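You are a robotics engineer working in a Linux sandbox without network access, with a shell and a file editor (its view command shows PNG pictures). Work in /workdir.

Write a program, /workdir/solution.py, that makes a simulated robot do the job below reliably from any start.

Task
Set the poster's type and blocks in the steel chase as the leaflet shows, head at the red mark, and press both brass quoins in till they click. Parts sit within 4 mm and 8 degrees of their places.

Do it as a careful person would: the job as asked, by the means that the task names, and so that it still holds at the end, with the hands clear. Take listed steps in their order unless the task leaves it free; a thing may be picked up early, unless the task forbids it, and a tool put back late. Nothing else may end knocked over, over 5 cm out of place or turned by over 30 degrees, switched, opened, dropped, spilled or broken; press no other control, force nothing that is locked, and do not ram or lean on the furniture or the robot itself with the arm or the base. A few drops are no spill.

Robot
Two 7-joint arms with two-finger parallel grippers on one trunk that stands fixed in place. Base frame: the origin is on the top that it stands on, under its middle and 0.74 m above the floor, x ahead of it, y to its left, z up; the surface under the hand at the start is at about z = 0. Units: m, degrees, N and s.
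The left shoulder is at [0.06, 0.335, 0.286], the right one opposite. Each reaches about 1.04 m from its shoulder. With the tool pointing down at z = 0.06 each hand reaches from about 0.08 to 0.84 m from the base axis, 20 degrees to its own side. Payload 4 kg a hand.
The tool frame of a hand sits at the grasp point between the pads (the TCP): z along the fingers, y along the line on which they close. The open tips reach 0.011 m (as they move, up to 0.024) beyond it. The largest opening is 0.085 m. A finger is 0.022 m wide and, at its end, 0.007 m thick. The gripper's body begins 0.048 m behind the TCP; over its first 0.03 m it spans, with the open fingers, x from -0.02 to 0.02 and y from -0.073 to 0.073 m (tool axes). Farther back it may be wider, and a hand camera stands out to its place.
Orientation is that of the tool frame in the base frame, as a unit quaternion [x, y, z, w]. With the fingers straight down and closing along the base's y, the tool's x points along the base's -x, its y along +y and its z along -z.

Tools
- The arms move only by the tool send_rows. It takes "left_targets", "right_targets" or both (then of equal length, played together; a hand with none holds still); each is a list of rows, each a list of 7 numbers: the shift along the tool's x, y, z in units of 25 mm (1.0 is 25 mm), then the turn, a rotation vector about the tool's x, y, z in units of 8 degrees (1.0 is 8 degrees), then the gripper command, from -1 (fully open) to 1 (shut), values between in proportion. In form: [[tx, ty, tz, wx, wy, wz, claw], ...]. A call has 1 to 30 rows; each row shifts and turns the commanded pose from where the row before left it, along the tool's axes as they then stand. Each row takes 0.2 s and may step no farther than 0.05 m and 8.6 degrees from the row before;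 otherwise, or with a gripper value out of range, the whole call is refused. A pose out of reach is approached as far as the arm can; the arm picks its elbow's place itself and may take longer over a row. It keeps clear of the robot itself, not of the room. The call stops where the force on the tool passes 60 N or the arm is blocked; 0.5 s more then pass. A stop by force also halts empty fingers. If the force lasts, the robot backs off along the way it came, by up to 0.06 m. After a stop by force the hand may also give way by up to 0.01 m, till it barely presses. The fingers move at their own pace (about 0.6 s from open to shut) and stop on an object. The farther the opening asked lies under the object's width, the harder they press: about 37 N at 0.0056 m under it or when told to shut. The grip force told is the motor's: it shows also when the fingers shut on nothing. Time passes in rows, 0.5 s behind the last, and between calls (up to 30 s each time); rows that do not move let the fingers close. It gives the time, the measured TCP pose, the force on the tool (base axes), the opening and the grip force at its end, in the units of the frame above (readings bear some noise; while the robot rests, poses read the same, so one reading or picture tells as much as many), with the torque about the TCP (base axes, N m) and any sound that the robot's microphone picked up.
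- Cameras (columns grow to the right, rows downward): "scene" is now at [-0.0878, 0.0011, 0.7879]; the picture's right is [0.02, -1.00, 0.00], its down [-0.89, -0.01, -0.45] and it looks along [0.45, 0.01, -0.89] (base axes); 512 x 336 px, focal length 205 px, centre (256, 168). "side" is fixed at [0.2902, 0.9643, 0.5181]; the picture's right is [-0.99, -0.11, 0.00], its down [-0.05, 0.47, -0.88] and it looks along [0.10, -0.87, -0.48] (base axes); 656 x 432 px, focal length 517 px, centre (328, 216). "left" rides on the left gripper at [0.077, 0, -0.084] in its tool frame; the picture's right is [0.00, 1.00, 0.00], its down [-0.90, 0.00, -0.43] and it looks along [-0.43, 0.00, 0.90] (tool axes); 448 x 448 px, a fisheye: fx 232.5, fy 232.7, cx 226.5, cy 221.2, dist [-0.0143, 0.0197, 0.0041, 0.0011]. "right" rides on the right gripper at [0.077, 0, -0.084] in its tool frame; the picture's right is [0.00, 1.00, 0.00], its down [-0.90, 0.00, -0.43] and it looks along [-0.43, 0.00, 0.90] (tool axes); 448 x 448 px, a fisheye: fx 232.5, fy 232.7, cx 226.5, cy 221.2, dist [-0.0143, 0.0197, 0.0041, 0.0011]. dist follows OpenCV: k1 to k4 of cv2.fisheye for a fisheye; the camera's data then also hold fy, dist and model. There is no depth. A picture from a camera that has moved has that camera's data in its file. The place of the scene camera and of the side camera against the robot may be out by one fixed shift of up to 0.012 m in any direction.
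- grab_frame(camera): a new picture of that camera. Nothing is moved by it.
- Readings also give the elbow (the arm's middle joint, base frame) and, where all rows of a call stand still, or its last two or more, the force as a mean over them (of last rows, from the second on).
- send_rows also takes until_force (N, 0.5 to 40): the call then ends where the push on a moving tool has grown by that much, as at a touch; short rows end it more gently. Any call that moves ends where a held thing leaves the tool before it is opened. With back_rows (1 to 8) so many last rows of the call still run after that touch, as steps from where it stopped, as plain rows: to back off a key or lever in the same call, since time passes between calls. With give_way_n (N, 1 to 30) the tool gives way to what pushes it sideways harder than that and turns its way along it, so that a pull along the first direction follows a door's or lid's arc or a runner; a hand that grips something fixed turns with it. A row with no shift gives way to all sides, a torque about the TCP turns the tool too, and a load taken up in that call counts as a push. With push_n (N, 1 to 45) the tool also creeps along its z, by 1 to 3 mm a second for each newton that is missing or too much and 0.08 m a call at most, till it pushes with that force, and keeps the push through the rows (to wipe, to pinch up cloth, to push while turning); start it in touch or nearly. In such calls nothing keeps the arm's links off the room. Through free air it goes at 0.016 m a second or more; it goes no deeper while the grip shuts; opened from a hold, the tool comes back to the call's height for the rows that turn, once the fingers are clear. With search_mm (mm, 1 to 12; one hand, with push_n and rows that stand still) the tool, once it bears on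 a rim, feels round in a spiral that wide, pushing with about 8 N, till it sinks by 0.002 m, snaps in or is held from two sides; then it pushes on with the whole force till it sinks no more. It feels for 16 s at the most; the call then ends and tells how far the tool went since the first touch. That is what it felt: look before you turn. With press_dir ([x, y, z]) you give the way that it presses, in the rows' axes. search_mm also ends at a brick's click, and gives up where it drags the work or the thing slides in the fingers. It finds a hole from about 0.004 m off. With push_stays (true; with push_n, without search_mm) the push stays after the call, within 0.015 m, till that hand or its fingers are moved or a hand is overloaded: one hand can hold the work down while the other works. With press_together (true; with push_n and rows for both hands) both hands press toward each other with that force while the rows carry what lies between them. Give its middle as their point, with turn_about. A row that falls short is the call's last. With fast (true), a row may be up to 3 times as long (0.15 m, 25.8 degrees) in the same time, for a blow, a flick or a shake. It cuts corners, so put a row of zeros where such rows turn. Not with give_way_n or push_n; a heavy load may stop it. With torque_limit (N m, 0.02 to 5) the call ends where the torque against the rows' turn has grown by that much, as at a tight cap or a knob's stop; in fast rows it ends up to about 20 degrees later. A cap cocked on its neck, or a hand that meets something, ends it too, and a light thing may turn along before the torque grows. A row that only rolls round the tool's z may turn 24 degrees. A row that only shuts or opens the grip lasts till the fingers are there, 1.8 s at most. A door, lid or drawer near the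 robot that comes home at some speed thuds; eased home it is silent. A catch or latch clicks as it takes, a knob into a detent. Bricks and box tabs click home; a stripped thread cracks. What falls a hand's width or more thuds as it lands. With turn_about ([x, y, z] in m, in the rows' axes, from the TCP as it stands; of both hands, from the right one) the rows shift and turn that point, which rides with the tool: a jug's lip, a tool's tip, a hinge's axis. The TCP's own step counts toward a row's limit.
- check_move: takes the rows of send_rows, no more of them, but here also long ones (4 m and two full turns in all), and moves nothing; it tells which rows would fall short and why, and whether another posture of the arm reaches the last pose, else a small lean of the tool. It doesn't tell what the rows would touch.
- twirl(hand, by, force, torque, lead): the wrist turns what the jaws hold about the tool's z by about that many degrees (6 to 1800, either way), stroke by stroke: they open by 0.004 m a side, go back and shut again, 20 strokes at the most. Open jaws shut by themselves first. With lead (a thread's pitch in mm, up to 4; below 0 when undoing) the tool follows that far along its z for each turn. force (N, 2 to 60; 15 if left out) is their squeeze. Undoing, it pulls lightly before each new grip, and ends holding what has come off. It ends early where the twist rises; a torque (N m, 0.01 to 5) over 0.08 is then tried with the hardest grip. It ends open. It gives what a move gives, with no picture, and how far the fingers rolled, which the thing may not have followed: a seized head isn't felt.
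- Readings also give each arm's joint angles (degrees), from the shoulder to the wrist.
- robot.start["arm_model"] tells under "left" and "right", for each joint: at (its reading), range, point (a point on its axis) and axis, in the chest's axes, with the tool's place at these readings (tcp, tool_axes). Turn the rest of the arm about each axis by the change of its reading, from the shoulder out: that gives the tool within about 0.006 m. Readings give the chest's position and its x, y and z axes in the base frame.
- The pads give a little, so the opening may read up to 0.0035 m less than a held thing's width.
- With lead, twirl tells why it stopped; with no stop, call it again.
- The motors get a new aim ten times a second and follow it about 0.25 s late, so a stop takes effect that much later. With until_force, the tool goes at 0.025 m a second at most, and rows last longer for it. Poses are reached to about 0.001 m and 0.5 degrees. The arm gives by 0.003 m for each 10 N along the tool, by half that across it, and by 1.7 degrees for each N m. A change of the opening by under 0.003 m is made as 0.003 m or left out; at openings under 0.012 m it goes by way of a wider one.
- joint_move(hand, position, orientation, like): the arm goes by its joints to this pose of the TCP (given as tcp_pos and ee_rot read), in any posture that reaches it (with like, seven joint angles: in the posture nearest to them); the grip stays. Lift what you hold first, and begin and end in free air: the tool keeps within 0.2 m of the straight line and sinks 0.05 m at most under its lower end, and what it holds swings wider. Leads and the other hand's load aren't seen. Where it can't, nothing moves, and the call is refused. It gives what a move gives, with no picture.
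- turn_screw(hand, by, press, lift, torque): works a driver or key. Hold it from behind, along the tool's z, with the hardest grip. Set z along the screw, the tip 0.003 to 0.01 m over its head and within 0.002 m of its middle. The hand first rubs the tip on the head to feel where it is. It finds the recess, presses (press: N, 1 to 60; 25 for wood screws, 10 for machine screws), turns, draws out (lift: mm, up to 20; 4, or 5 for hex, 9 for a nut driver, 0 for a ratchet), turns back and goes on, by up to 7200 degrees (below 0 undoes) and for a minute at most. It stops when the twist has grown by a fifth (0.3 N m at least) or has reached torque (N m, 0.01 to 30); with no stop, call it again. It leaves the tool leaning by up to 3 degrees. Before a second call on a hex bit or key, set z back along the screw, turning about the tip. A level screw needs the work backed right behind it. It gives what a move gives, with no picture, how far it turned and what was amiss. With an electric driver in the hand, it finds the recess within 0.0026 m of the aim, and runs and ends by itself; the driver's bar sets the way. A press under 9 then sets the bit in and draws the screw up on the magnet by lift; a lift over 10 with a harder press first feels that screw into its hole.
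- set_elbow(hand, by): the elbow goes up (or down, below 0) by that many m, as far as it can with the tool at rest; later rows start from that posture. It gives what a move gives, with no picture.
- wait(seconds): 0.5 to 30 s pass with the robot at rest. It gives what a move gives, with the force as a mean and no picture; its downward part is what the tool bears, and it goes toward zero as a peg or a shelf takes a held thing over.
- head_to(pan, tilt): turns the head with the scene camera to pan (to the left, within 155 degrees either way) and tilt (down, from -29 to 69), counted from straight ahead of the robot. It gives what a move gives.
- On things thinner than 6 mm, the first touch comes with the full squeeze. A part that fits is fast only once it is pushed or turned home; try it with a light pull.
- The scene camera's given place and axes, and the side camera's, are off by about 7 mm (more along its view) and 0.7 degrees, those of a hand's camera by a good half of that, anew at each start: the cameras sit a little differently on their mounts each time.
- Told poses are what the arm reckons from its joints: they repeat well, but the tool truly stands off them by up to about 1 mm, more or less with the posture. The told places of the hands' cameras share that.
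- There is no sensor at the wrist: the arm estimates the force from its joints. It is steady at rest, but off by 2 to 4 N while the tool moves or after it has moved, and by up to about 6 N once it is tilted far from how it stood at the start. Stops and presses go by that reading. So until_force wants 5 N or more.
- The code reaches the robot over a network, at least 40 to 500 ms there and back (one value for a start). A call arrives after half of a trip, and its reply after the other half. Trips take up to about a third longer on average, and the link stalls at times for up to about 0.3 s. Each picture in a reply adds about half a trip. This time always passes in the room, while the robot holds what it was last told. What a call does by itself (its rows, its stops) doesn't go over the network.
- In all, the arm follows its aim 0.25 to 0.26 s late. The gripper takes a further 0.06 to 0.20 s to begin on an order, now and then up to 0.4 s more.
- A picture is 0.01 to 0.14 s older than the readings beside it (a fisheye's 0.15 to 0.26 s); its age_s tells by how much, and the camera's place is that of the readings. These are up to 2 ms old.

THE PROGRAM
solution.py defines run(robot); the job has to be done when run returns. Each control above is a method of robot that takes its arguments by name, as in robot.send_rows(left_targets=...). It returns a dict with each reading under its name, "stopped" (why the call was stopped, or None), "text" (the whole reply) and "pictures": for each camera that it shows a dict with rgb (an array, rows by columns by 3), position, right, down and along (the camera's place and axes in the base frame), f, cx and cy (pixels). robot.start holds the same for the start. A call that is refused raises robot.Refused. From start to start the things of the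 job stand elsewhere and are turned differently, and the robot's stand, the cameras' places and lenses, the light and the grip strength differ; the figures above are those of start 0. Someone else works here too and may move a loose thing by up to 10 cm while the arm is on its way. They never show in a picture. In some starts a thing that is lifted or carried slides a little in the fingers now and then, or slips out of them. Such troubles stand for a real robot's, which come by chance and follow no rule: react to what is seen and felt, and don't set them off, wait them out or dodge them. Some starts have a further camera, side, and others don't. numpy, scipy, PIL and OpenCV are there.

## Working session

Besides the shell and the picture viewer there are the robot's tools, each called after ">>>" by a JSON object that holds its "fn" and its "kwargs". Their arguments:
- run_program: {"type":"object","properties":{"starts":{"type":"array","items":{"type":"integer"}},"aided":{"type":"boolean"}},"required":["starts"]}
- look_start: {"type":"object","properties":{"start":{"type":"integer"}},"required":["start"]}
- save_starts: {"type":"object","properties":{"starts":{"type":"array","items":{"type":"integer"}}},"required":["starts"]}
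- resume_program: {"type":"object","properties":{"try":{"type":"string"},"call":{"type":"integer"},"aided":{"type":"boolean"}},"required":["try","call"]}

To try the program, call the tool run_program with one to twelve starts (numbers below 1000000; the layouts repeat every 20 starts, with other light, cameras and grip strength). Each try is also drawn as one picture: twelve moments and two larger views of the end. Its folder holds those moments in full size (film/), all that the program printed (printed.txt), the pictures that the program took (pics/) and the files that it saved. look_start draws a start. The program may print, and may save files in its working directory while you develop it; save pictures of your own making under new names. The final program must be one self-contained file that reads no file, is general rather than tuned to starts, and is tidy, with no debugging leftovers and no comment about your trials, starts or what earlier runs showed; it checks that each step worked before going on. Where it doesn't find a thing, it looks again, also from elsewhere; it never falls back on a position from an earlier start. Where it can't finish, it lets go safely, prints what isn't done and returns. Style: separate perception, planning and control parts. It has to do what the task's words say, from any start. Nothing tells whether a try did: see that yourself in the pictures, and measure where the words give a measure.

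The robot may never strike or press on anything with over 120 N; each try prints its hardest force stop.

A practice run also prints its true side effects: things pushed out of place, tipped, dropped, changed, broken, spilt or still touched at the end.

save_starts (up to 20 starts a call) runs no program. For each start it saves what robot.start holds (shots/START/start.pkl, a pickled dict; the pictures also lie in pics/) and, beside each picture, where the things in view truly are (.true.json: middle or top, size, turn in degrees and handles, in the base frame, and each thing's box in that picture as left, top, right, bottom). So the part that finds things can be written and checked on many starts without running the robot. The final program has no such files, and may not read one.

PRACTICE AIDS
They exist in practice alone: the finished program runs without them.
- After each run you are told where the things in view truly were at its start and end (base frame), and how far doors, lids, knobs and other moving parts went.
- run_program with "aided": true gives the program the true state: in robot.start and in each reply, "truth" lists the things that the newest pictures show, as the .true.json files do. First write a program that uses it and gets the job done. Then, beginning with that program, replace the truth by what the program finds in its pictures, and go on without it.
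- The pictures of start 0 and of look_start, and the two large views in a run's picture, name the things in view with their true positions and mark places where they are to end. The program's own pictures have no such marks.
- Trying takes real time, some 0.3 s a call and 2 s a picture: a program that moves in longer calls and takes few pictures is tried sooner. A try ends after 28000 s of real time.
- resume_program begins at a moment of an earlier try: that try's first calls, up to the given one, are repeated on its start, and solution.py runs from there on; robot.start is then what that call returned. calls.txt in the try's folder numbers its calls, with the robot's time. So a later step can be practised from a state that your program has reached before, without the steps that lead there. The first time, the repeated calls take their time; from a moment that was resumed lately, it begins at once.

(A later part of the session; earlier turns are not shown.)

View /workdir/v/scene_all.png

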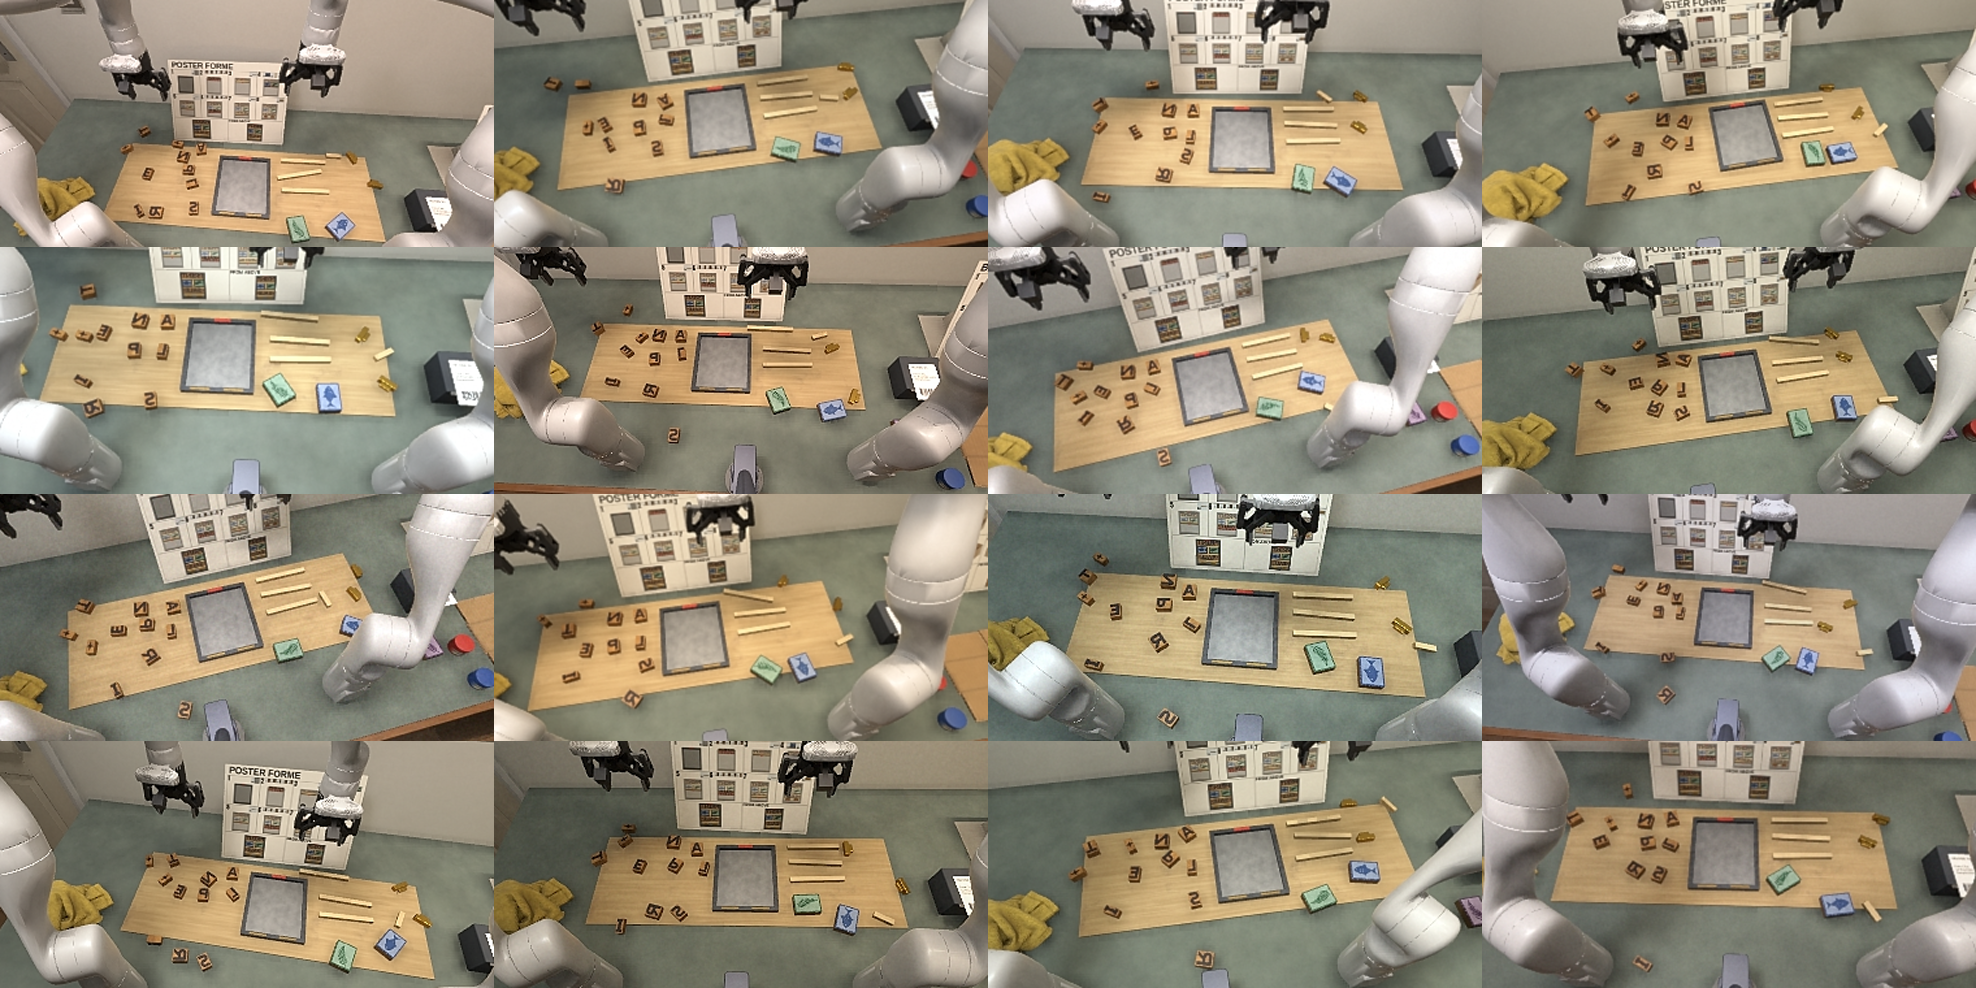

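```bash
cd /workdir; cat > base.py <<'E'
import math, pickle
import numpy as np, cv2
from scipy.spatial.transform import Rotation as Rot

def project(cam, P):
    P=np.asarray(P,float)-cam['position']
    x,y,z=P@cam['right'],P@cam['down'],P@cam['along']
    if 'dist' in cam:
        r=np.hypot(x,y)+1e-12; t=np.arctan2(r,z); k=cam['dist']
        td=t*(1+k[0]*t**2+k[1]*t**4+k[2]*t**6+k[3]*t**8)
        return np.stack([cam['cx']+cam['f']*td*x/r,cam['cy']+cam['fy']*td*y/r],-1)
    return np.stack([cam['cx']+cam['f']*x/z,cam['cy']+cam['f']*y/z],-1)
def ray(cam,u,v):
    x=(u-cam['cx'])/cam['f']; y=(v-cam['cy'])/cam.get('fy',cam['f'])
    if 'dist' in cam:
        td=math.hypot(x,y)+1e-12; t=td; k=cam['dist']
        for _ in range(20): t=td/(1+k[0]*t**2+k[1]*t**4+k[2]*t**6+k[3]*t**8)
        d=np.array([x/td*math.sin(t),y/td*math.sin(t),math.cos(t)])
    else: d=np.array([x,y,1.]); d/=np.linalg.norm(d)
    return d[0]*cam['right']+d[1]*cam['down']+d[2]*cam['along']
def onz(cam,u,v,z):
    d=ray(cam,u,v); return cam['position']+d*(z-cam['position'][2])/d[2]
def tri(obs):
    A=np.zeros((3,3));b=np.zeros(3)
    for cam,u,v in obs:
        d=ray(cam,u,v);M=np.eye(3)-np.outer(d,d);A+=M;b+=M@cam['position']
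    return np.linalg.solve(A,b)
DOWN=np.diag([-1.,1,-1])
def Rz(a): return Rot.from_euler('z',a,degrees=True).as_matrix()
def Ry(a): return Rot.from_euler('y',a,degrees=True).as_matrix()
def Rx(a): return Rot.from_euler('x',a,degrees=True).as_matrix()
CAM=np.array([.077,0,-.084])
class Arm:
    def __init__(s,robot,side):
        s.r=robot;s.side=side;s.g=-1;s.take(robot.start)
    def take(s,o):
        s.o=o;s.p=np.array(o[s.side+'_tcp_pos']);s.R=Rot.from_quat(o[s.side+'_ee_rot']).as_matrix()
    def rows(s,p,R,g=None,step=.04,turn=8,hold=0):
        if g is not None: s.g=g
        p=np.asarray(p,float); w=Rot.from_matrix(s.R.T@R).as_rotvec()
        n=max(1,math.ceil(np.linalg.norm(p-s.p)/step),math.ceil(np.degrees(np.linalg.norm(w))/turn))
        out=[];Rc=s.R.copy()
        for i in range(n):
            out.append([*(Rc.T@(p-s.p)/n/.025),*(np.degrees(w)/n/8),s.g]); Rc=Rc@Rot.from_rotvec(w/n).as_matrix()
        return [[float(v) for v in r] for r in out+[[0]*6+[s.g]]*hold]
    def go(s,p,R,g=None,step=.04,turn=8,hold=0,**kw):
        rows=s.rows(p,R,g,step,turn,hold)
        for i in range(0,len(rows),30):
            s.take(s.r.send_rows(**{s.side+'_targets':rows[i:i+30]},**kw))
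            if s.o['stopped']: break
        print(s.side,'go',np.round(p,4),'err',np.round((s.p-p)*1000,1),round(np.degrees(Rot.from_matrix(s.R.T@R).magnitude()),2),s.o['stopped'],s.o[s.side+'_force'],s.o[s.side+'_grip_width'],s.o['clock'],list(s.o.get('pictures',{})))
        return s.o
    def snap(s,name,cam=None):
        o=s.r.grab_frame(camera=cam or s.side); pic=o['pictures'][cam or s.side]
        pic=dict(pic); pic['truth']=o.get('truth'); pic['tcp']=s.p; pic['R']=s.R
        pickle.dump(pic,open(name+'.pkl','wb')); return pic
E
python3 -c "
from base import *
s=pickle.load(open('shots/0/start.pkl','rb'))
c=s['pictures']['scene']
print(onz(c,206,124.8,0),onz(c,506/2.5+90,242/2.5+30,0))
sd=s['pictures']['side']
print(tri([(c,272/2.5+90,61/2.5+30),(s['pictures']['left'],30,385)]))
"
cat base.py > solution.py; cat >> solution.py <<'E'
def run(robot):
    a=Arm(robot,'right')
    print(robot.start.get('truth'))
    R=Ry(-25)@DOWN
    k=0
    for cam in [(0.45,0.06,0.33),(0.52,-0.02,0.34),(0.52,0.06,0.34),(0.52,0.14,0.34),(0.48,0.14,0.26),(0.48,0.06,0.26),(0.48,-0.02,0.26),(0.44,-0.02,0.17),(0.44,0.14,0.17)]:
        a.go(np.array(cam)-R@CAM,R,hold=1)
        a.snap('leaf%d'%k);k+=1
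    print(a.o['text'])
E
```

```text
[ 5.41754131e-01  2.52798671e-01 -1.11022302e-16] [ 0.53665186 -0.16318163  0.        ]
[0.69809258 0.24954375 0.27513185]
```

```bash
cd /workdir; cat base.py > solution.py; cat >> solution.py <<'E'
def run(robot):
    a=Arm(robot,'right')
    print(robot.start.get('truth'))
    R=Ry(-45)@DOWN
    k=0
    for cam in [(0.42,0.05,0.33),(0.54,0.15,0.289),(0.54,-0.05,0.289),(0.49,-0.05,0.202),(0.49,0.15,0.202),(0.445,0.15,0.124),(0.445,-0.06,0.124)]:
        a.go(np.array(cam)-R@CAM,R,hold=1)
        a.snap('leaf%d'%k);k+=1
    a.go([0.45,0.0,0.2],DOWN)
    for p in [(0.42,0.08,0.12),(0.32,0.08,0.05),(0.37,-0.22,0.06),(0.52,-0.3,0.06),(0.42,-0.15,0.12),(0.27,-0.15,0.08)]:
        a.go(p,DOWN,hold=1)
        a.snap('leaf%d'%k);k+=1
    b=Arm(robot,'left')
    for p in [(0.47,0.33,0.12),(0.45,0.27,0.06)]:
        b.go(p,DOWN,hold=1)
        b.snap('leaf%d'%k);k+=1
    print(a.o['text'])
E
```

```text
(no output)
```

>>> {"fn": "run_program", "kwargs": {"starts": [0], "aided": true}}

```text
start 0: the program ran to its end; ended at 32 s after 31 calls; force stops 0; side effects: none; picture: runs/003_start0/film.png
truly, at the start (base frame, m): steel chase middle [0.37, 0.08, 0.014], turned -90.0 degrees; wood letter p middle [0.37, 0.305, 0.018], turned -84.0 degrees; wood letter r middle [0.132, 0.257, 0.012], turned -167.0 degrees; wood letter i middle [0.315, 0.372, 0.018], turned -41.0 degrees; wood letter n middle [0.465, 0.305, 0.018], turned -97.0 degrees; wood letter t middle [0.491, 0.504, 0.018], turned 44.0 degrees; long spacing stick middle [0.48, -0.13, 0.013], turned -89.0 degrees; fern picture block middle [0.216, -0.088, 0.017], turned -164.0 degrees; short spacing stick middle [0.318, -0.326, 0.013],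 turned -160.0 degrees; fish picture block middle [0.235, -0.192, 0.018], turned 113.0 degrees; long spacing stick middle [0.422, -0.13, 0.013], turned -92.0 degrees; star ornament middle [0.43, 0.365, 0.018], turned -36.0 degrees; wood letter s middle [0.241, 0.234, 0.018], turned -164.0 degrees; wood letter a middle [0.443, 0.224, 0.018], turned 111.0 degrees; wood letter l middle [0.37, 0.23, 0.018], turned -93.0 degrees; wood letter e middle [0.37, 0.38, 0.018], turned -99.0 degrees
truly, at the end (base frame, m): steel chase middle [0.37, 0.08, 0.014], turned -90.0 degrees; wood letter p middle [0.37, 0.305, 0.018], turned -84.0 degrees; wood letter r middle [0.132, 0.257, 0.012], turned -167.0 degrees; wood letter i middle [0.315, 0.372, 0.018], turned -41.0 degrees; wood letter n middle [0.465, 0.305, 0.018], turned -97.0 degrees; wood letter t middle [0.491, 0.504, 0.018], turned 44.0 degrees; long spacing stick middle [0.48, -0.13, 0.013], turned -89.0 degrees; fern picture block middle [0.216, -0.088, 0.017], turned -164.0 degrees; short spacing stick middle [0.318, -0.326, 0.013], turned -160.0 degrees; fish picture block middle [0.235, -0.192, 0.018], turned 113.0 degrees; long spacing stick middle [0.422, -0.13, 0.013], turned -92.0 degrees; star ornament middle [0.43, 0.365, 0.018], turned -36.0 degrees; wood letter s middle [0.241, 0.234, 0.018], turned -164.0 degrees; wood letter a middle [0.443, 0.224, 0.018], turned 111.0 degrees; wood letter l middle [0.37, 0.23, 0.018], turned -93.0 degrees; wood letter e middle [0.37, 0.38, 0.018], turned -99.0 degrees
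 0.04, 0.023], 'yaw': -93.0, 'tilt': 0, 'foot_top_z': [0.006, 0.029]}, {'name': 'wood letter e', 'centre': [0.37, 0.38, 0.018], 'size': [0.026, 0.04, 0.023], 'yaw': -99.0, 'tilt': 0, 'foot_top_z': [0.006, 0.029]}]
right go [0.5338 0.05   0.3251] err [-0.3 -0.1  0.1] 0.25 None [-0.3, -1.2, 1.5] 0.0853 2.0 []
right go [0.6538 0.15   0.2841] err [0.9 0.3 0.5] 0.38 None [-0.1, -0.8, 0.4] 0.0853 3.9 []
right go [ 0.6538 -0.05    0.2841] err [-0.3 -1.   0.5] 0.16 None [0.9, 0.3, -0.1] 0.0853 6.0 []
right go [ 0.6038 -0.05    0.1971] err [-0.  -0.2  0.3] 0.41 None [0.4, 0.1, 0.9] 0.0853 7.5 []
right go [0.6038 0.15   0.1971] err [-0.2  0.7 -0.5] 0.28 None [0.8, -1.0, -0.9] 0.0853 9.7 []
right go [0.5588 0.15   0.1191] err [ 0.8 -0.6 -0.1] 0.16 None [1.2, -0.1, -0.3] 0.0853 11.3 []
right go [ 0.5588 -0.06    0.1191] err [0.8 0.3 0.8] 0.24 None [1.1, 1.0, 0.1] 0.0853 13.7 []
right go [0.45 0.   0.2 ] err [-0.2 -0.3  0.6] 0.26 None [-0.7, -0.2, 1.5] 0.0853 16.8 []
right go [0.42 0.08 0.12] err [ 0.2 -0.2 -0.8] 0.26 None [-0.3, -0.6, 1.7] 0.0853 18.2 []
right go [0.32 0.08 0.05] err [-0.3 -0.4  0. ] 0.26 None [-0.9, -0.1, 1.3] 0.0853 19.9 []
right go [ 0.37 -0.22  0.06] err [-0.5  0.  -1.4] 0.43 None [-1.4, 0.2, 0.1] 0.0853 22.4 []
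right go [ 0.52 -0.3   0.06] err [-0.3 -0.9  0.3] 0.34 None [-0.2, 0.3, 0.6] 0.0853 24.3 []
right go [ 0.42 -0.15  0.12] err [-0.9  0.7 -0.4] 0.43 None [-0.9, -1.3, 0.9] 0.0853 26.2 []
right go [ 0.27 -0.15  0.08] err [ 0.6 -0.6  0.5] 0.43 None [-0.2, -1.1, 0.8] 0.0853 27.9 []
left go [0.47 0.33 0.12] err [-0.3 -0.6 -0.3] 0.16 None [0.1, 2.0, 1.1] 0.0853 30.2 []
left go [0.45 0.27 0.06] err [-0.4  1.3  0.1] 0.11 None [0.5, 2.4, 0.2] 0.0853 31.7 []
clock: 27.9
left_tcp_pos: [0.5038, 0.5211, 0.2777]
left_ee_rot: [-0.001, 1.0, 0.0, 0.0]
left_force: [-0.1, -0.1, 0.2]
left_ft_torque: [-0.02, -0.03, -0.01]
left_grip_width: 0.0853
left_finger_force: 0.1
left_joint angles: [-0.6, 27.5, 36.7, 80.4, -16.4, 77.5, -142.3]
left_elbow: [0.2581, 0.3389, 0.6571]
right_tcp_pos: [0.2706, -0.1506, 0.0805]
right_ee_rot: [-0.002, 1.0, 0.003, -0.001]
right_force: [-0.2, -1.1, 0.8]
right_ft_torque: [0.26, 0.0, 0.12]
right_grip_width: 0.0853
right_finger_force: 0.1
right_joint angles: [17.8, 24.1, -28.1, 134.8, 25.5, 25.8, 113.2]
right_elbow: [0.2229, -0.2841, 0.671]
right joints allow a turn about the tool's z of: [360.0, -120.0]
chest position: [0.0002, -0.0001, 0.2856]
chest axes: [[1.0, 0.0, 0.0], [0.0, 1.0, 0.0], [0.0, 0.0, 1.0]]
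head pan, tilt: [0.9, 63.1]
```

```bash
cd /workdir; ls runs/003_start0 runs/003_start0/pics | head -60 | tr '\n' ' '; python3 -c "
import pickle,cv2,numpy as np,glob
d='runs/003_start0/'
f=lambda k: glob.glob(d+'**/leaf%d.pkl'%k,recursive=True)[0]
ims=[pickle.load(open(f(k),'rb'))['rgb'][::-1,::-1,::-1] for k in range(15)]
up=lambda i:cv2.resize(i[150:],None,fx=2,fy=2,interpolation=cv2.INTER_CUBIC)
cv2.imwrite('v/leafA.png',np.vstack([np.hstack([up(ims[1]),up(ims[2])]),np.hstack([up(ims[4]),up(ims[3])]),np.hstack([up(ims[5]),up(ims[6])])]))
for k in range(15):
    t=pickle.load(open(f(k),'rb'))['truth']
    print(k,len(t),[x['name'] for x in t if 'letter' not in x['name']])
"
```

```text
runs/003_start0: calls.txt film film.png leaf0.pkl leaf1.pkl leaf10.pkl leaf11.pkl leaf12.pkl leaf13.pkl leaf14.pkl leaf2.pkl leaf3.pkl leaf4.pkl leaf5.pkl leaf6.pkl leaf7.pkl leaf8.pkl leaf9.pkl pics printed.txt solution.py  runs/003_start0/pics: 000_left.json 000_left.png 000_right.json 000_right.png 000_scene.json 000_scene.png 000_side.json 000_side.png 002_right.json 002_right.png 004_right.json 004_right.png 007_right.json 007_right.png 009_right.json 009_right.png 011_right.json 011_right.png 014_right.json 014_right.png 016_right.json 016_right.png 020_right.json 020_right.png 022_right.json 022_right.png 025_right.json 025_right.png 027_right.json 027_right.png 029_right.json 029_right.png 032_right.json 032_right.png 034_left.json 034_left.png 0 16 ['steel chase', 'long spacing stick', 'fern picture block', 'short spacing stick', 'fish picture block', 'long spacing stick', 'star ornament']
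1 16 ['steel chase', 'long spacing stick', 'fern picture block', 'short spacing stick', 'fish picture block', 'long spacing stick', 'star ornament']
2 16 ['steel chase', 'long spacing stick', 'fern picture block', 'short spacing stick', 'fish picture block', 'long spacing stick', 'star ornament']
3 16 ['steel chase', 'long spacing stick', 'fern picture block', 'short spacing stick', 'fish picture block', 'long spacing stick', 'star ornament']
4 16 ['steel chase', 'long spacing stick', 'fern picture block', 'short spacing stick', 'fish picture block', 'long spacing stick', 'star ornament']
5 16 ['steel chase', 'long spacing stick', 'fern picture block', 'short spacing stick', 'fish picture block', 'long spacing stick', 'star ornament']
6 16 ['steel chase', 'long spacing stick', 'fern picture block', 'short spacing stick', 'fish picture block', 'long spacing stick', 'star ornament']
7 16 ['steel chase', 'long spacing stick', 'fern picture block', 'short spacing stick', 'fish picture block', 'long spacing stick', 'star ornament']
8 16 ['steel chase', 'long spacing stick', 'fern picture block', 'short spacing stick', 'fish picture block', 'long spacing stick', 'star ornament']
9 16 ['steel chase', 'long spacing stick', 'fern picture block', 'short spacing stick', 'fish picture block', 'long spacing stick', 'star ornament']
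10 16 ['steel chase', 'long spacing stick', 'fern picture block', 'short spacing stick', 'fish picture block', 'long spacing stick', 'star ornament']
11 16 ['steel chase', 'long spacing stick', 'fern picture block', 'short spacing stick', 'fish picture block', 'long spacing stick', 'star ornament']
12 16 ['steel chase', 'long spacing stick', 'fern picture block', 'short spacing stick', 'fish picture block', 'long spacing stick', 'star ornament']
13 16 ['steel chase', 'long spacing stick', 'fern picture block', 'short spacing stick', 'fish picture block', 'long spacing stick', 'star ornament']
14 16 ['steel chase', 'long spacing stick', 'fern picture block', 'short spacing stick', 'fish picture block', 'long spacing stick', 'star ornament']
```

View /workdir/v/leafA.png

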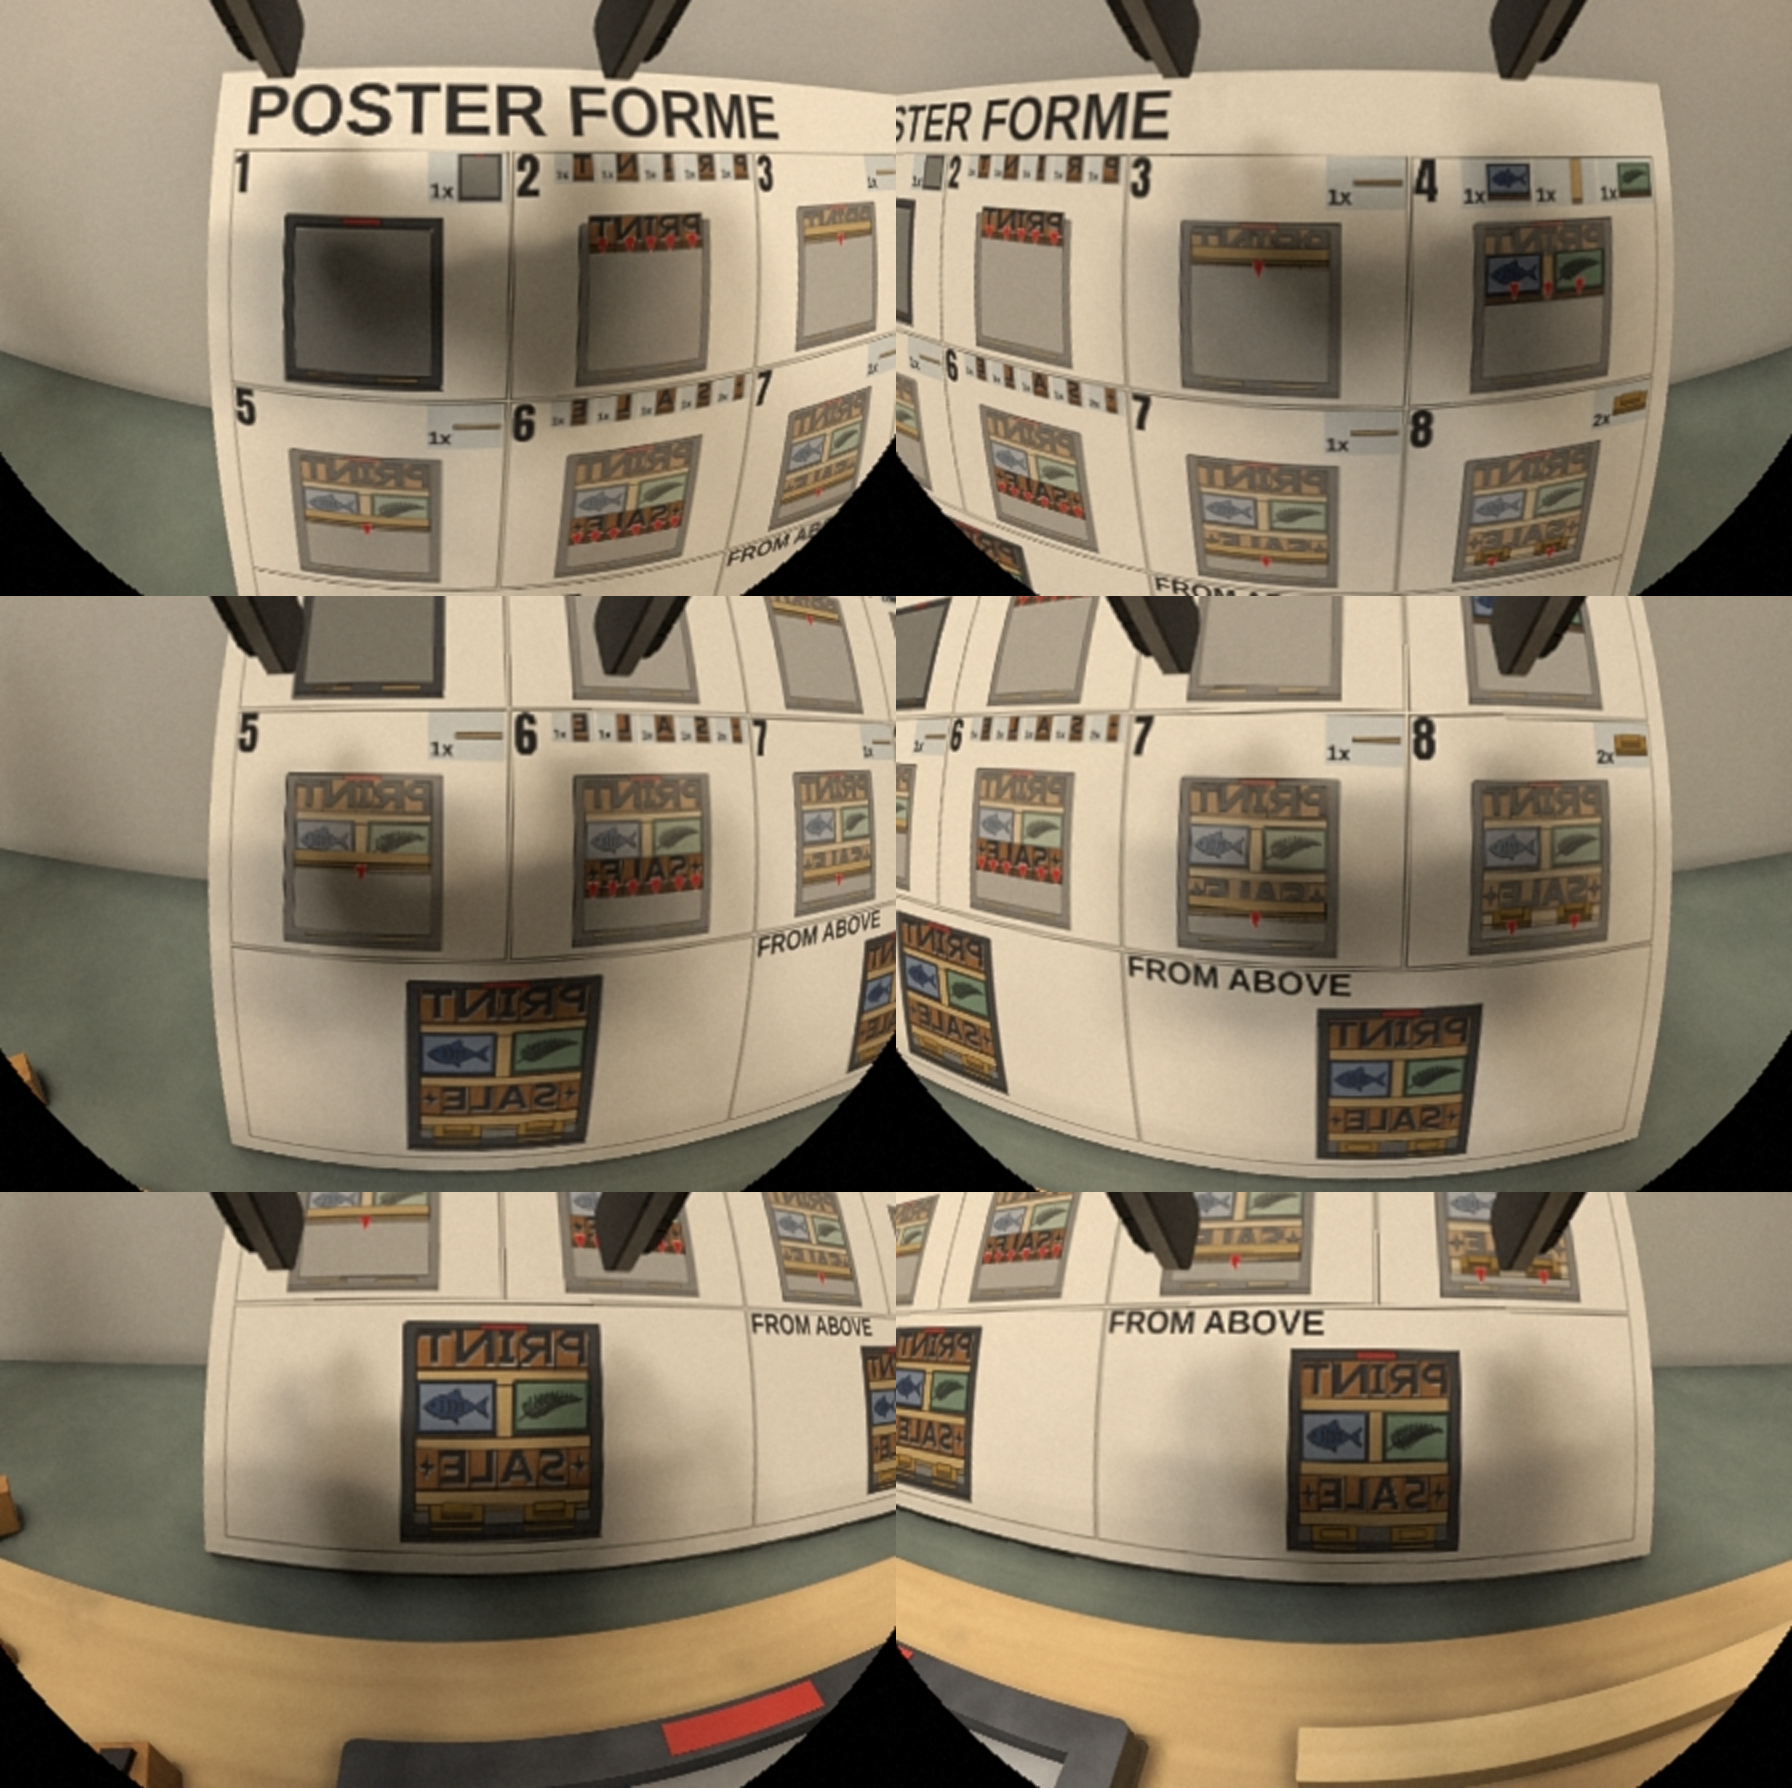

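```bash
cd /workdir; python3 -c "
import pickle,cv2,numpy as np,glob
d='runs/003_start0/'
ims=[pickle.load(open(d+'leaf%d.pkl'%k,'rb'))['rgb'][::-1,::-1,::-1] for k in range(15)]
up=lambda i:cv2.resize(i[150:],None,fx=2,fy=2,interpolation=cv2.INTER_CUBIC)
cv2.imwrite('v/leafB.png',np.vstack([np.hstack([up(ims[7]),up(ims[8])]),np.hstack([up(ims[9]),up(ims[10])]),np.hstack([up(ims[12]),up(ims[14])])]))
"
```

```text
(no output)
```

View /workdir/v/leafB.png

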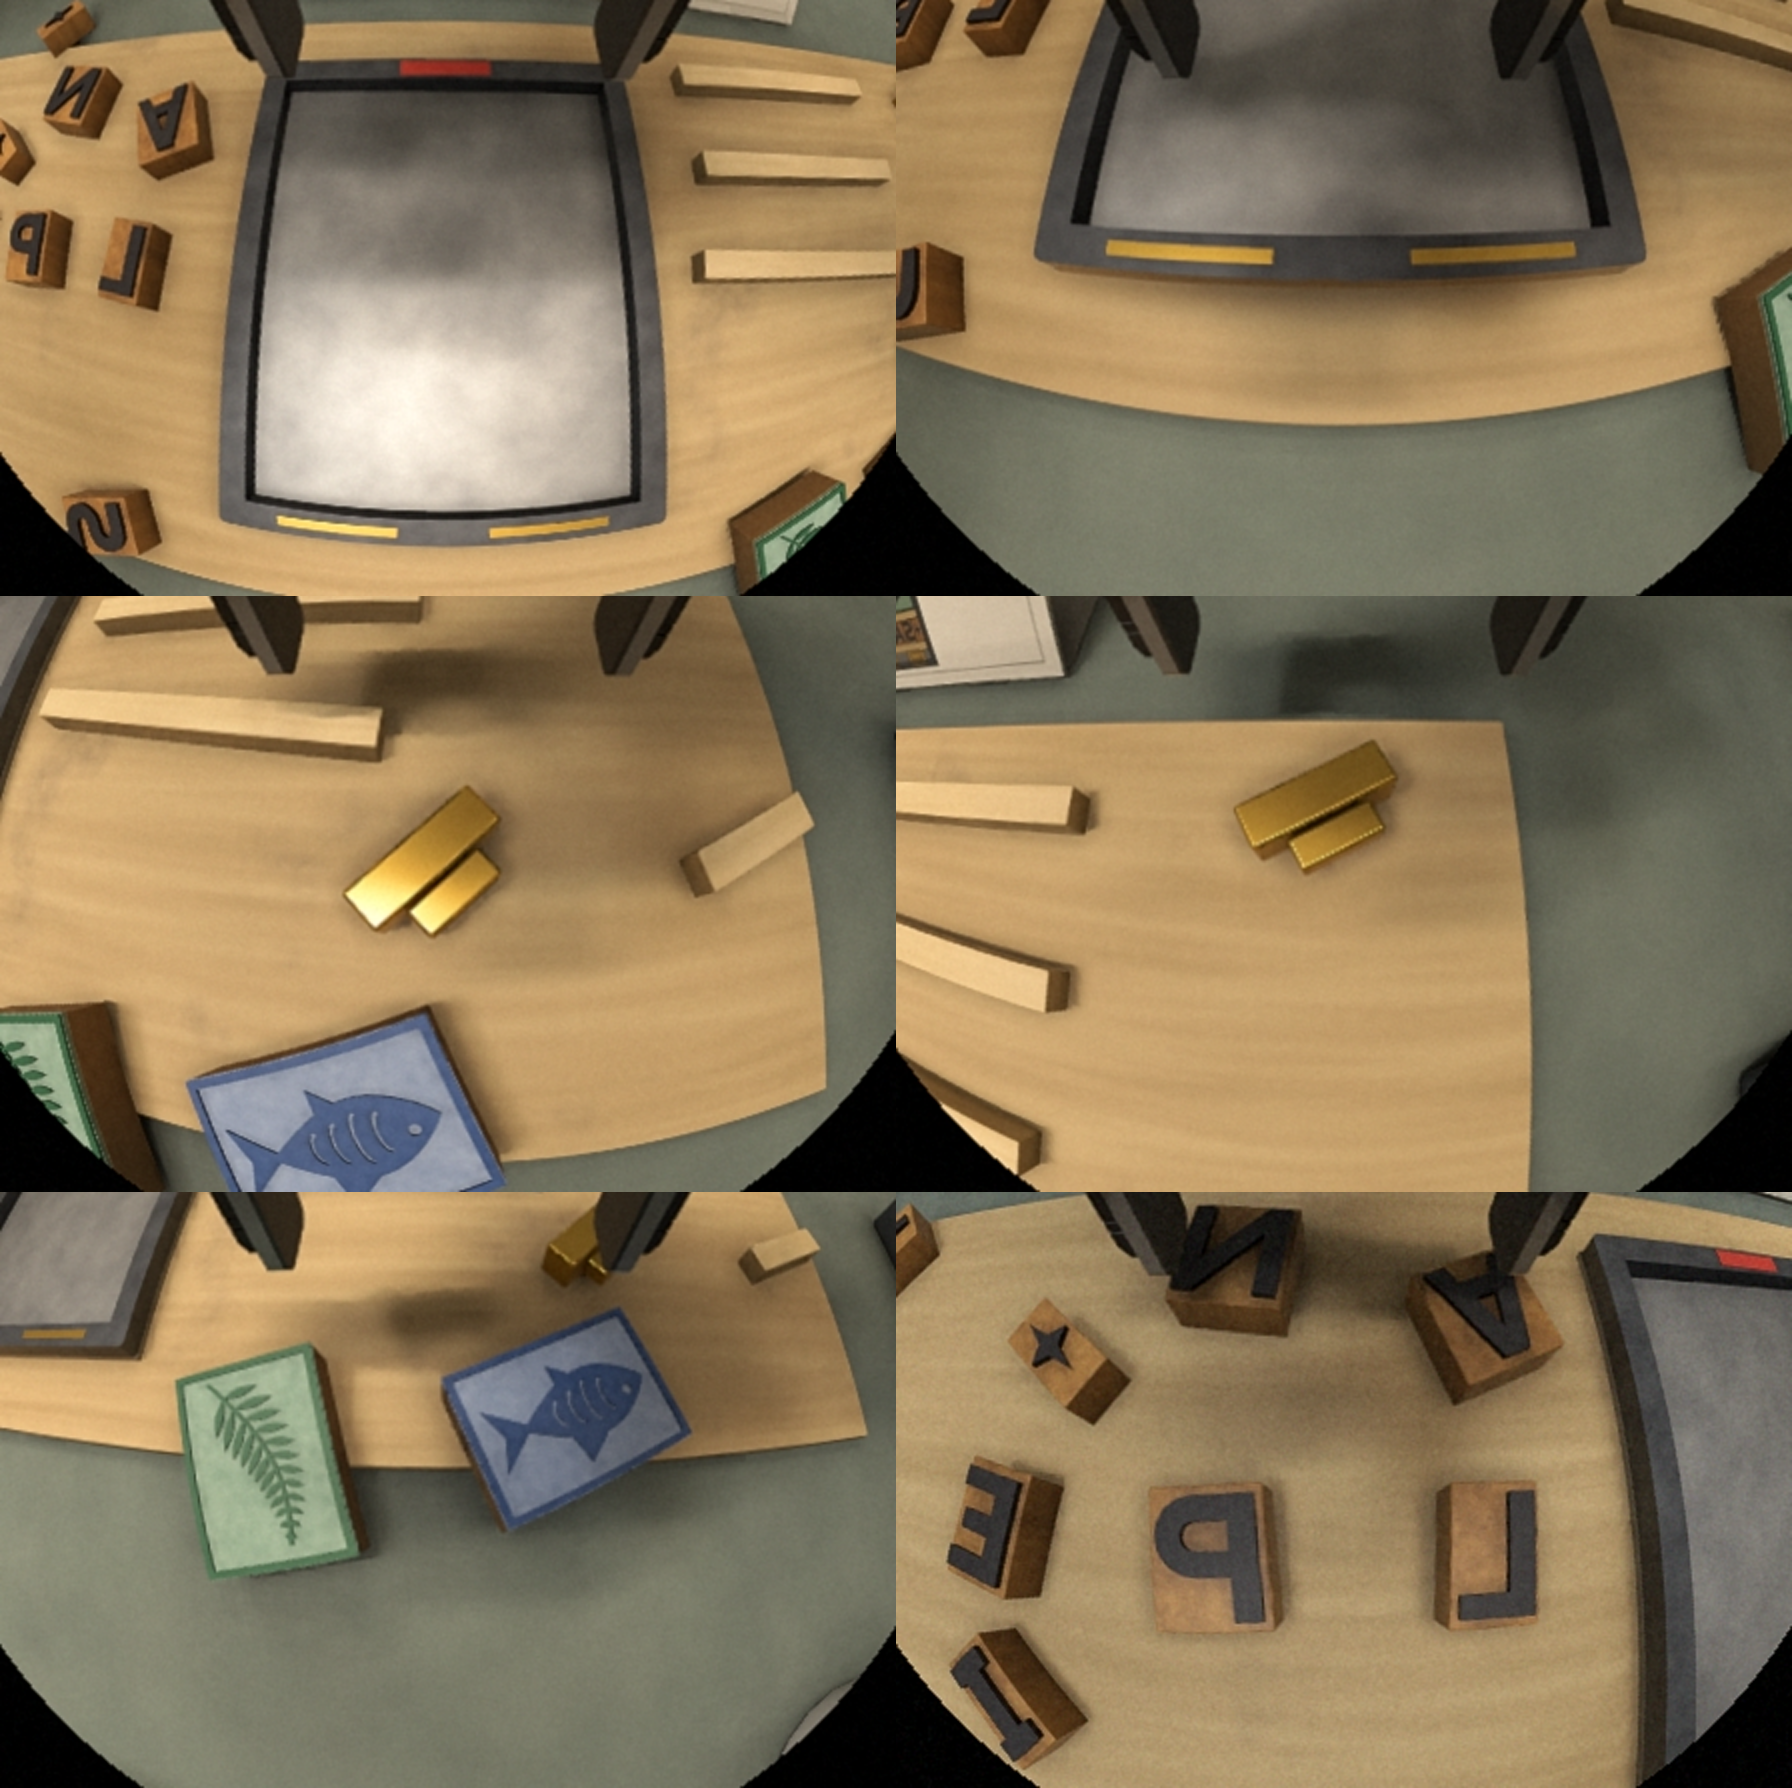

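```bash
cd /workdir; cat base.py > solution.py; cat >> solution.py <<'E'
def run(robot):
    a=Arm(robot,'right')
    R=Ry(-75)@DOWN
    k=0
    for cam in [(0.42,0.05,0.33),(0.495,0.135,0.10),(0.495,-0.058,0.10),(0.545,-0.105,0.185)]:
        a.go(np.array(cam)-R@CAM,R,hold=1)
        if k: a.snap('q%d'%k)
        k+=1
    a.go([0.45,-0.15,0.25],Ry(-30)@DOWN)
    q=np.array([0.322,-0.222,0.015])
    for yaw,tilt,d in [(40,0,0.0),(40,35,0.09),(-50,35,0.09),(-50,55,0.12),(-100,35,0.09)]:
        R=Rz(yaw)@Ry(-tilt)@DOWN
        cam=q+Rz(yaw)@np.array([-d,0,0])
        p=cam-R@CAM; p[2]=0.05
        a.go([p[0],p[1],0.12],R)
        a.go(p,R,hold=1)
        a.snap('q%d'%k);k+=1
        a.go([p[0],p[1],0.12],R)
E
```

```text
(no output)
```

>>> {"fn": "run_program", "kwargs": {"starts": [0], "aided": true}}

```text
start 0: the program ran to its end; ended at 30 s after 28 calls; force stops 0; side effects: none; picture: runs/004_start0/film.png
truly, at the start (base frame, m): steel chase middle [0.37, 0.08, 0.014], turned -90.0 degrees; wood letter p middle [0.37, 0.305, 0.018], turned -84.0 degrees; wood letter r middle [0.132, 0.257, 0.012], turned -167.0 degrees; wood letter i middle [0.315, 0.372, 0.018], turned -41.0 degrees; wood letter n middle [0.465, 0.305, 0.018], turned -97.0 degrees; wood letter t middle [0.491, 0.504, 0.018], turned 44.0 degrees; long spacing stick middle [0.48, -0.13, 0.013], turned -89.0 degrees; fern picture block middle [0.216, -0.088, 0.017], turned -164.0 degrees; short spacing stick middle [0.318, -0.326, 0.013], turned -160.0 degrees; fish picture block middle [0.235, -0.192, 0.018], turned 113.0 degrees; long spacing stick middle [0.422, -0.13, 0.013], turned -92.0 degrees; star ornament middle [0.43, 0.365, 0.018], turned -36.0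 degrees; wood letter s middle [0.241, 0.234, 0.018], turned -164.0 degrees; wood letter a middle [0.443, 0.224, 0.018], turned 111.0 degrees; wood letter l middle [0.37, 0.23, 0.018], turned -93.0 degrees; wood letter e middle [0.37, 0.38, 0.018], turned -99.0 degrees
truly, at the end (base frame, m): steel chase middle [0.37, 0.08, 0.014], turned -90.0 degrees; wood letter p middle [0.37, 0.305, 0.018], turned -84.0 degrees; wood letter r middle [0.132, 0.257, 0.012], turned -167.0 degrees; wood letter i middle [0.315, 0.372, 0.018], turned -41.0 degrees; wood letter n middle [0.465, 0.305, 0.018], turned -97.0 degrees; wood letter t middle [0.491, 0.504, 0.018], turned 44.0 degrees; long spacing stick middle [0.48, -0.13, 0.013], turned -89.0 degrees; fern picture block middle [0.216, -0.088, 0.017], turned -164.0 degrees; short spacing stick middle [0.318, -0.326, 0.013], turned -160.0 degrees; fish picture block middle [0.235, -0.192, 0.018], turned 113.0 degrees; long spacing stick middle [0.422, -0.13, 0.013], turned -92.0 degrees; star ornament middle [0.43, 0.365, 0.018], turned -36.0 degrees; wood letter s middle [0.241, 0.234, 0.018], turned -164.0 degrees; wood letter a middle [0.443, 0.224, 0.018], turned 111.0 degrees; wood letter l middle [0.37, 0.23, 0.018], turned -93.0 degrees; wood letter e middle [0.37, 0.38, 0.018], turned -99.0 degrees
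right go [0.5211 0.05   0.3826] err [-0.1 -0.5 -0.1] 0.26 None [2.0, 0.1, -0.4] 0.0853 2.8 []
right go [0.5961 0.135  0.1526] err [-0.5 -0.4 -0.6] 0.12 None [2.5, 1.1, 0.9] 0.0853 5.0 []
right go [ 0.5961 -0.058   0.1526] err [0.7 0.1 0.6] 0.2 None [1.9, 0.0, -0.8] 0.0853 6.8 []
right go [ 0.6461 -0.105   0.2376] err [ 0.1  0.5 -0.3] 0.2 None [-0.1, 0.0, 0.5] 0.0853 8.5 []
right go [ 0.45 -0.15  0.25] err [-0.2  0.2  0.1] 0.49 None [1.4, 0.2, 0.0] 0.0853 11.5 []
right go [ 0.381  -0.1725  0.12  ] err [ 0.1 -0.6 -0.5] 0.43 None [0.2, -0.4, 1.0] 0.0853 13.5 []
right go [ 0.381  -0.1725  0.05  ] err [-0.1  0.2  0.5] 0.34 None [-1.0, -0.5, -0.2] 0.0853 14.7 []
right go [ 0.381  -0.1725  0.12  ] err [0.4 0.1 0.6] 0.26 None [-0.5, -0.8, -0.6] 0.0853 15.8 []
right go [ 0.3383 -0.2083  0.12  ] err [14.1 12.2 -0.5] 11.93 None [0.5, -1.2, 1.1] 0.0853 17.5 []
right go [ 0.3383 -0.2083  0.05  ] err [14.3 12.  69. ] 11.93 None [0.1, -0.9, 1.5] 0.0853 18.7 []
right go [ 0.3383 -0.2083  0.12  ] err [14.7 12.   0. ] 11.61 None [-0.1, -1.8, 0.1] 0.0853 19.9 []
right go [ 0.3357 -0.2383  0.12  ] err [17.9 41.1  0.1] 90.07 None [-0.6, -1.7, -0.7] 0.0853 21.0 []
right go [ 0.3357 -0.2383  0.05  ] err [17.8 41.1 70.1] 89.6 None [-0.3, -0.4, -0.7] 0.0853 21.8 []
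right go [ 0.3357 -0.2383  0.12  ] err [17.8 41.1  0.1] 89.07 None [0.2, -0.9, -0.6] 0.0853 22.7 []
right go [ 0.3175 -0.2166  0.12  ] err [36.1 19.4  0.2] 92.87 None [0.1, -0.8, -0.7] 0.0853 23.5 []
right go [ 0.3175 -0.2166  0.05  ] err [36.  19.4 70.1] 92.87 None [0.2, -0.7, -0.5] 0.0853 24.3 []
right go [ 0.3175 -0.2166  0.12  ] err [36.1 19.4  0.2] 92.87 None [-0.1, -0.9, -0.6] 0.0853 25.2 []
right go [ 0.3183 -0.2429  0.12  ] err [35.3 45.8  1.2] 138.21 None [0.6, -0.6, -0.1] 0.0853 25.9 []
right go [ 0.3183 -0.2429  0.05  ] err [35.6 45.3 70.8] 137.6 None [-0.5, -1.1, 0.8] 0.0853 26.7 []
right go [ 0.3183 -0.2429  0.12  ] err [35.4 44.   2. ] 130.2 None [0.0, -1.1, 0.0] 0.0853 30.4 []
```

```bash
cd /workdir; sed -n 12,20p runs/004_start0/calls.txt | cut -c1-400; python3 -c "
import pickle,cv2,numpy as np,glob
d='runs/004_start0/'
ims=[pickle.load(open(d+'q%d.pkl'%k,'rb'))['rgb'][::-1,::-1,::-1] for k in range(1,7)]
up=lambda i,y:cv2.resize(i[y:y+220,110:330],None,fx=3,fy=3,interpolation=cv2.INTER_CUBIC)
cv2.imwrite('v/a.png',np.vstack([np.hstack([up(ims[0],228),up(ims[1],228),up(ims[2],228)]),np.hstack([up(ims[3],220),up(ims[4],200),up(ims[5],200)])]))
"
```

```text
12 15.8 s send_rows
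13 17.5 s send_rows
14 18.7 s send_rows
15 18.8 s grab_frame
16 19.9 s send_rows
17 21.0 s send_rows
18 21.8 s send_rows
19 21.9 s grab_frame
20 22.7 s send_rows
```

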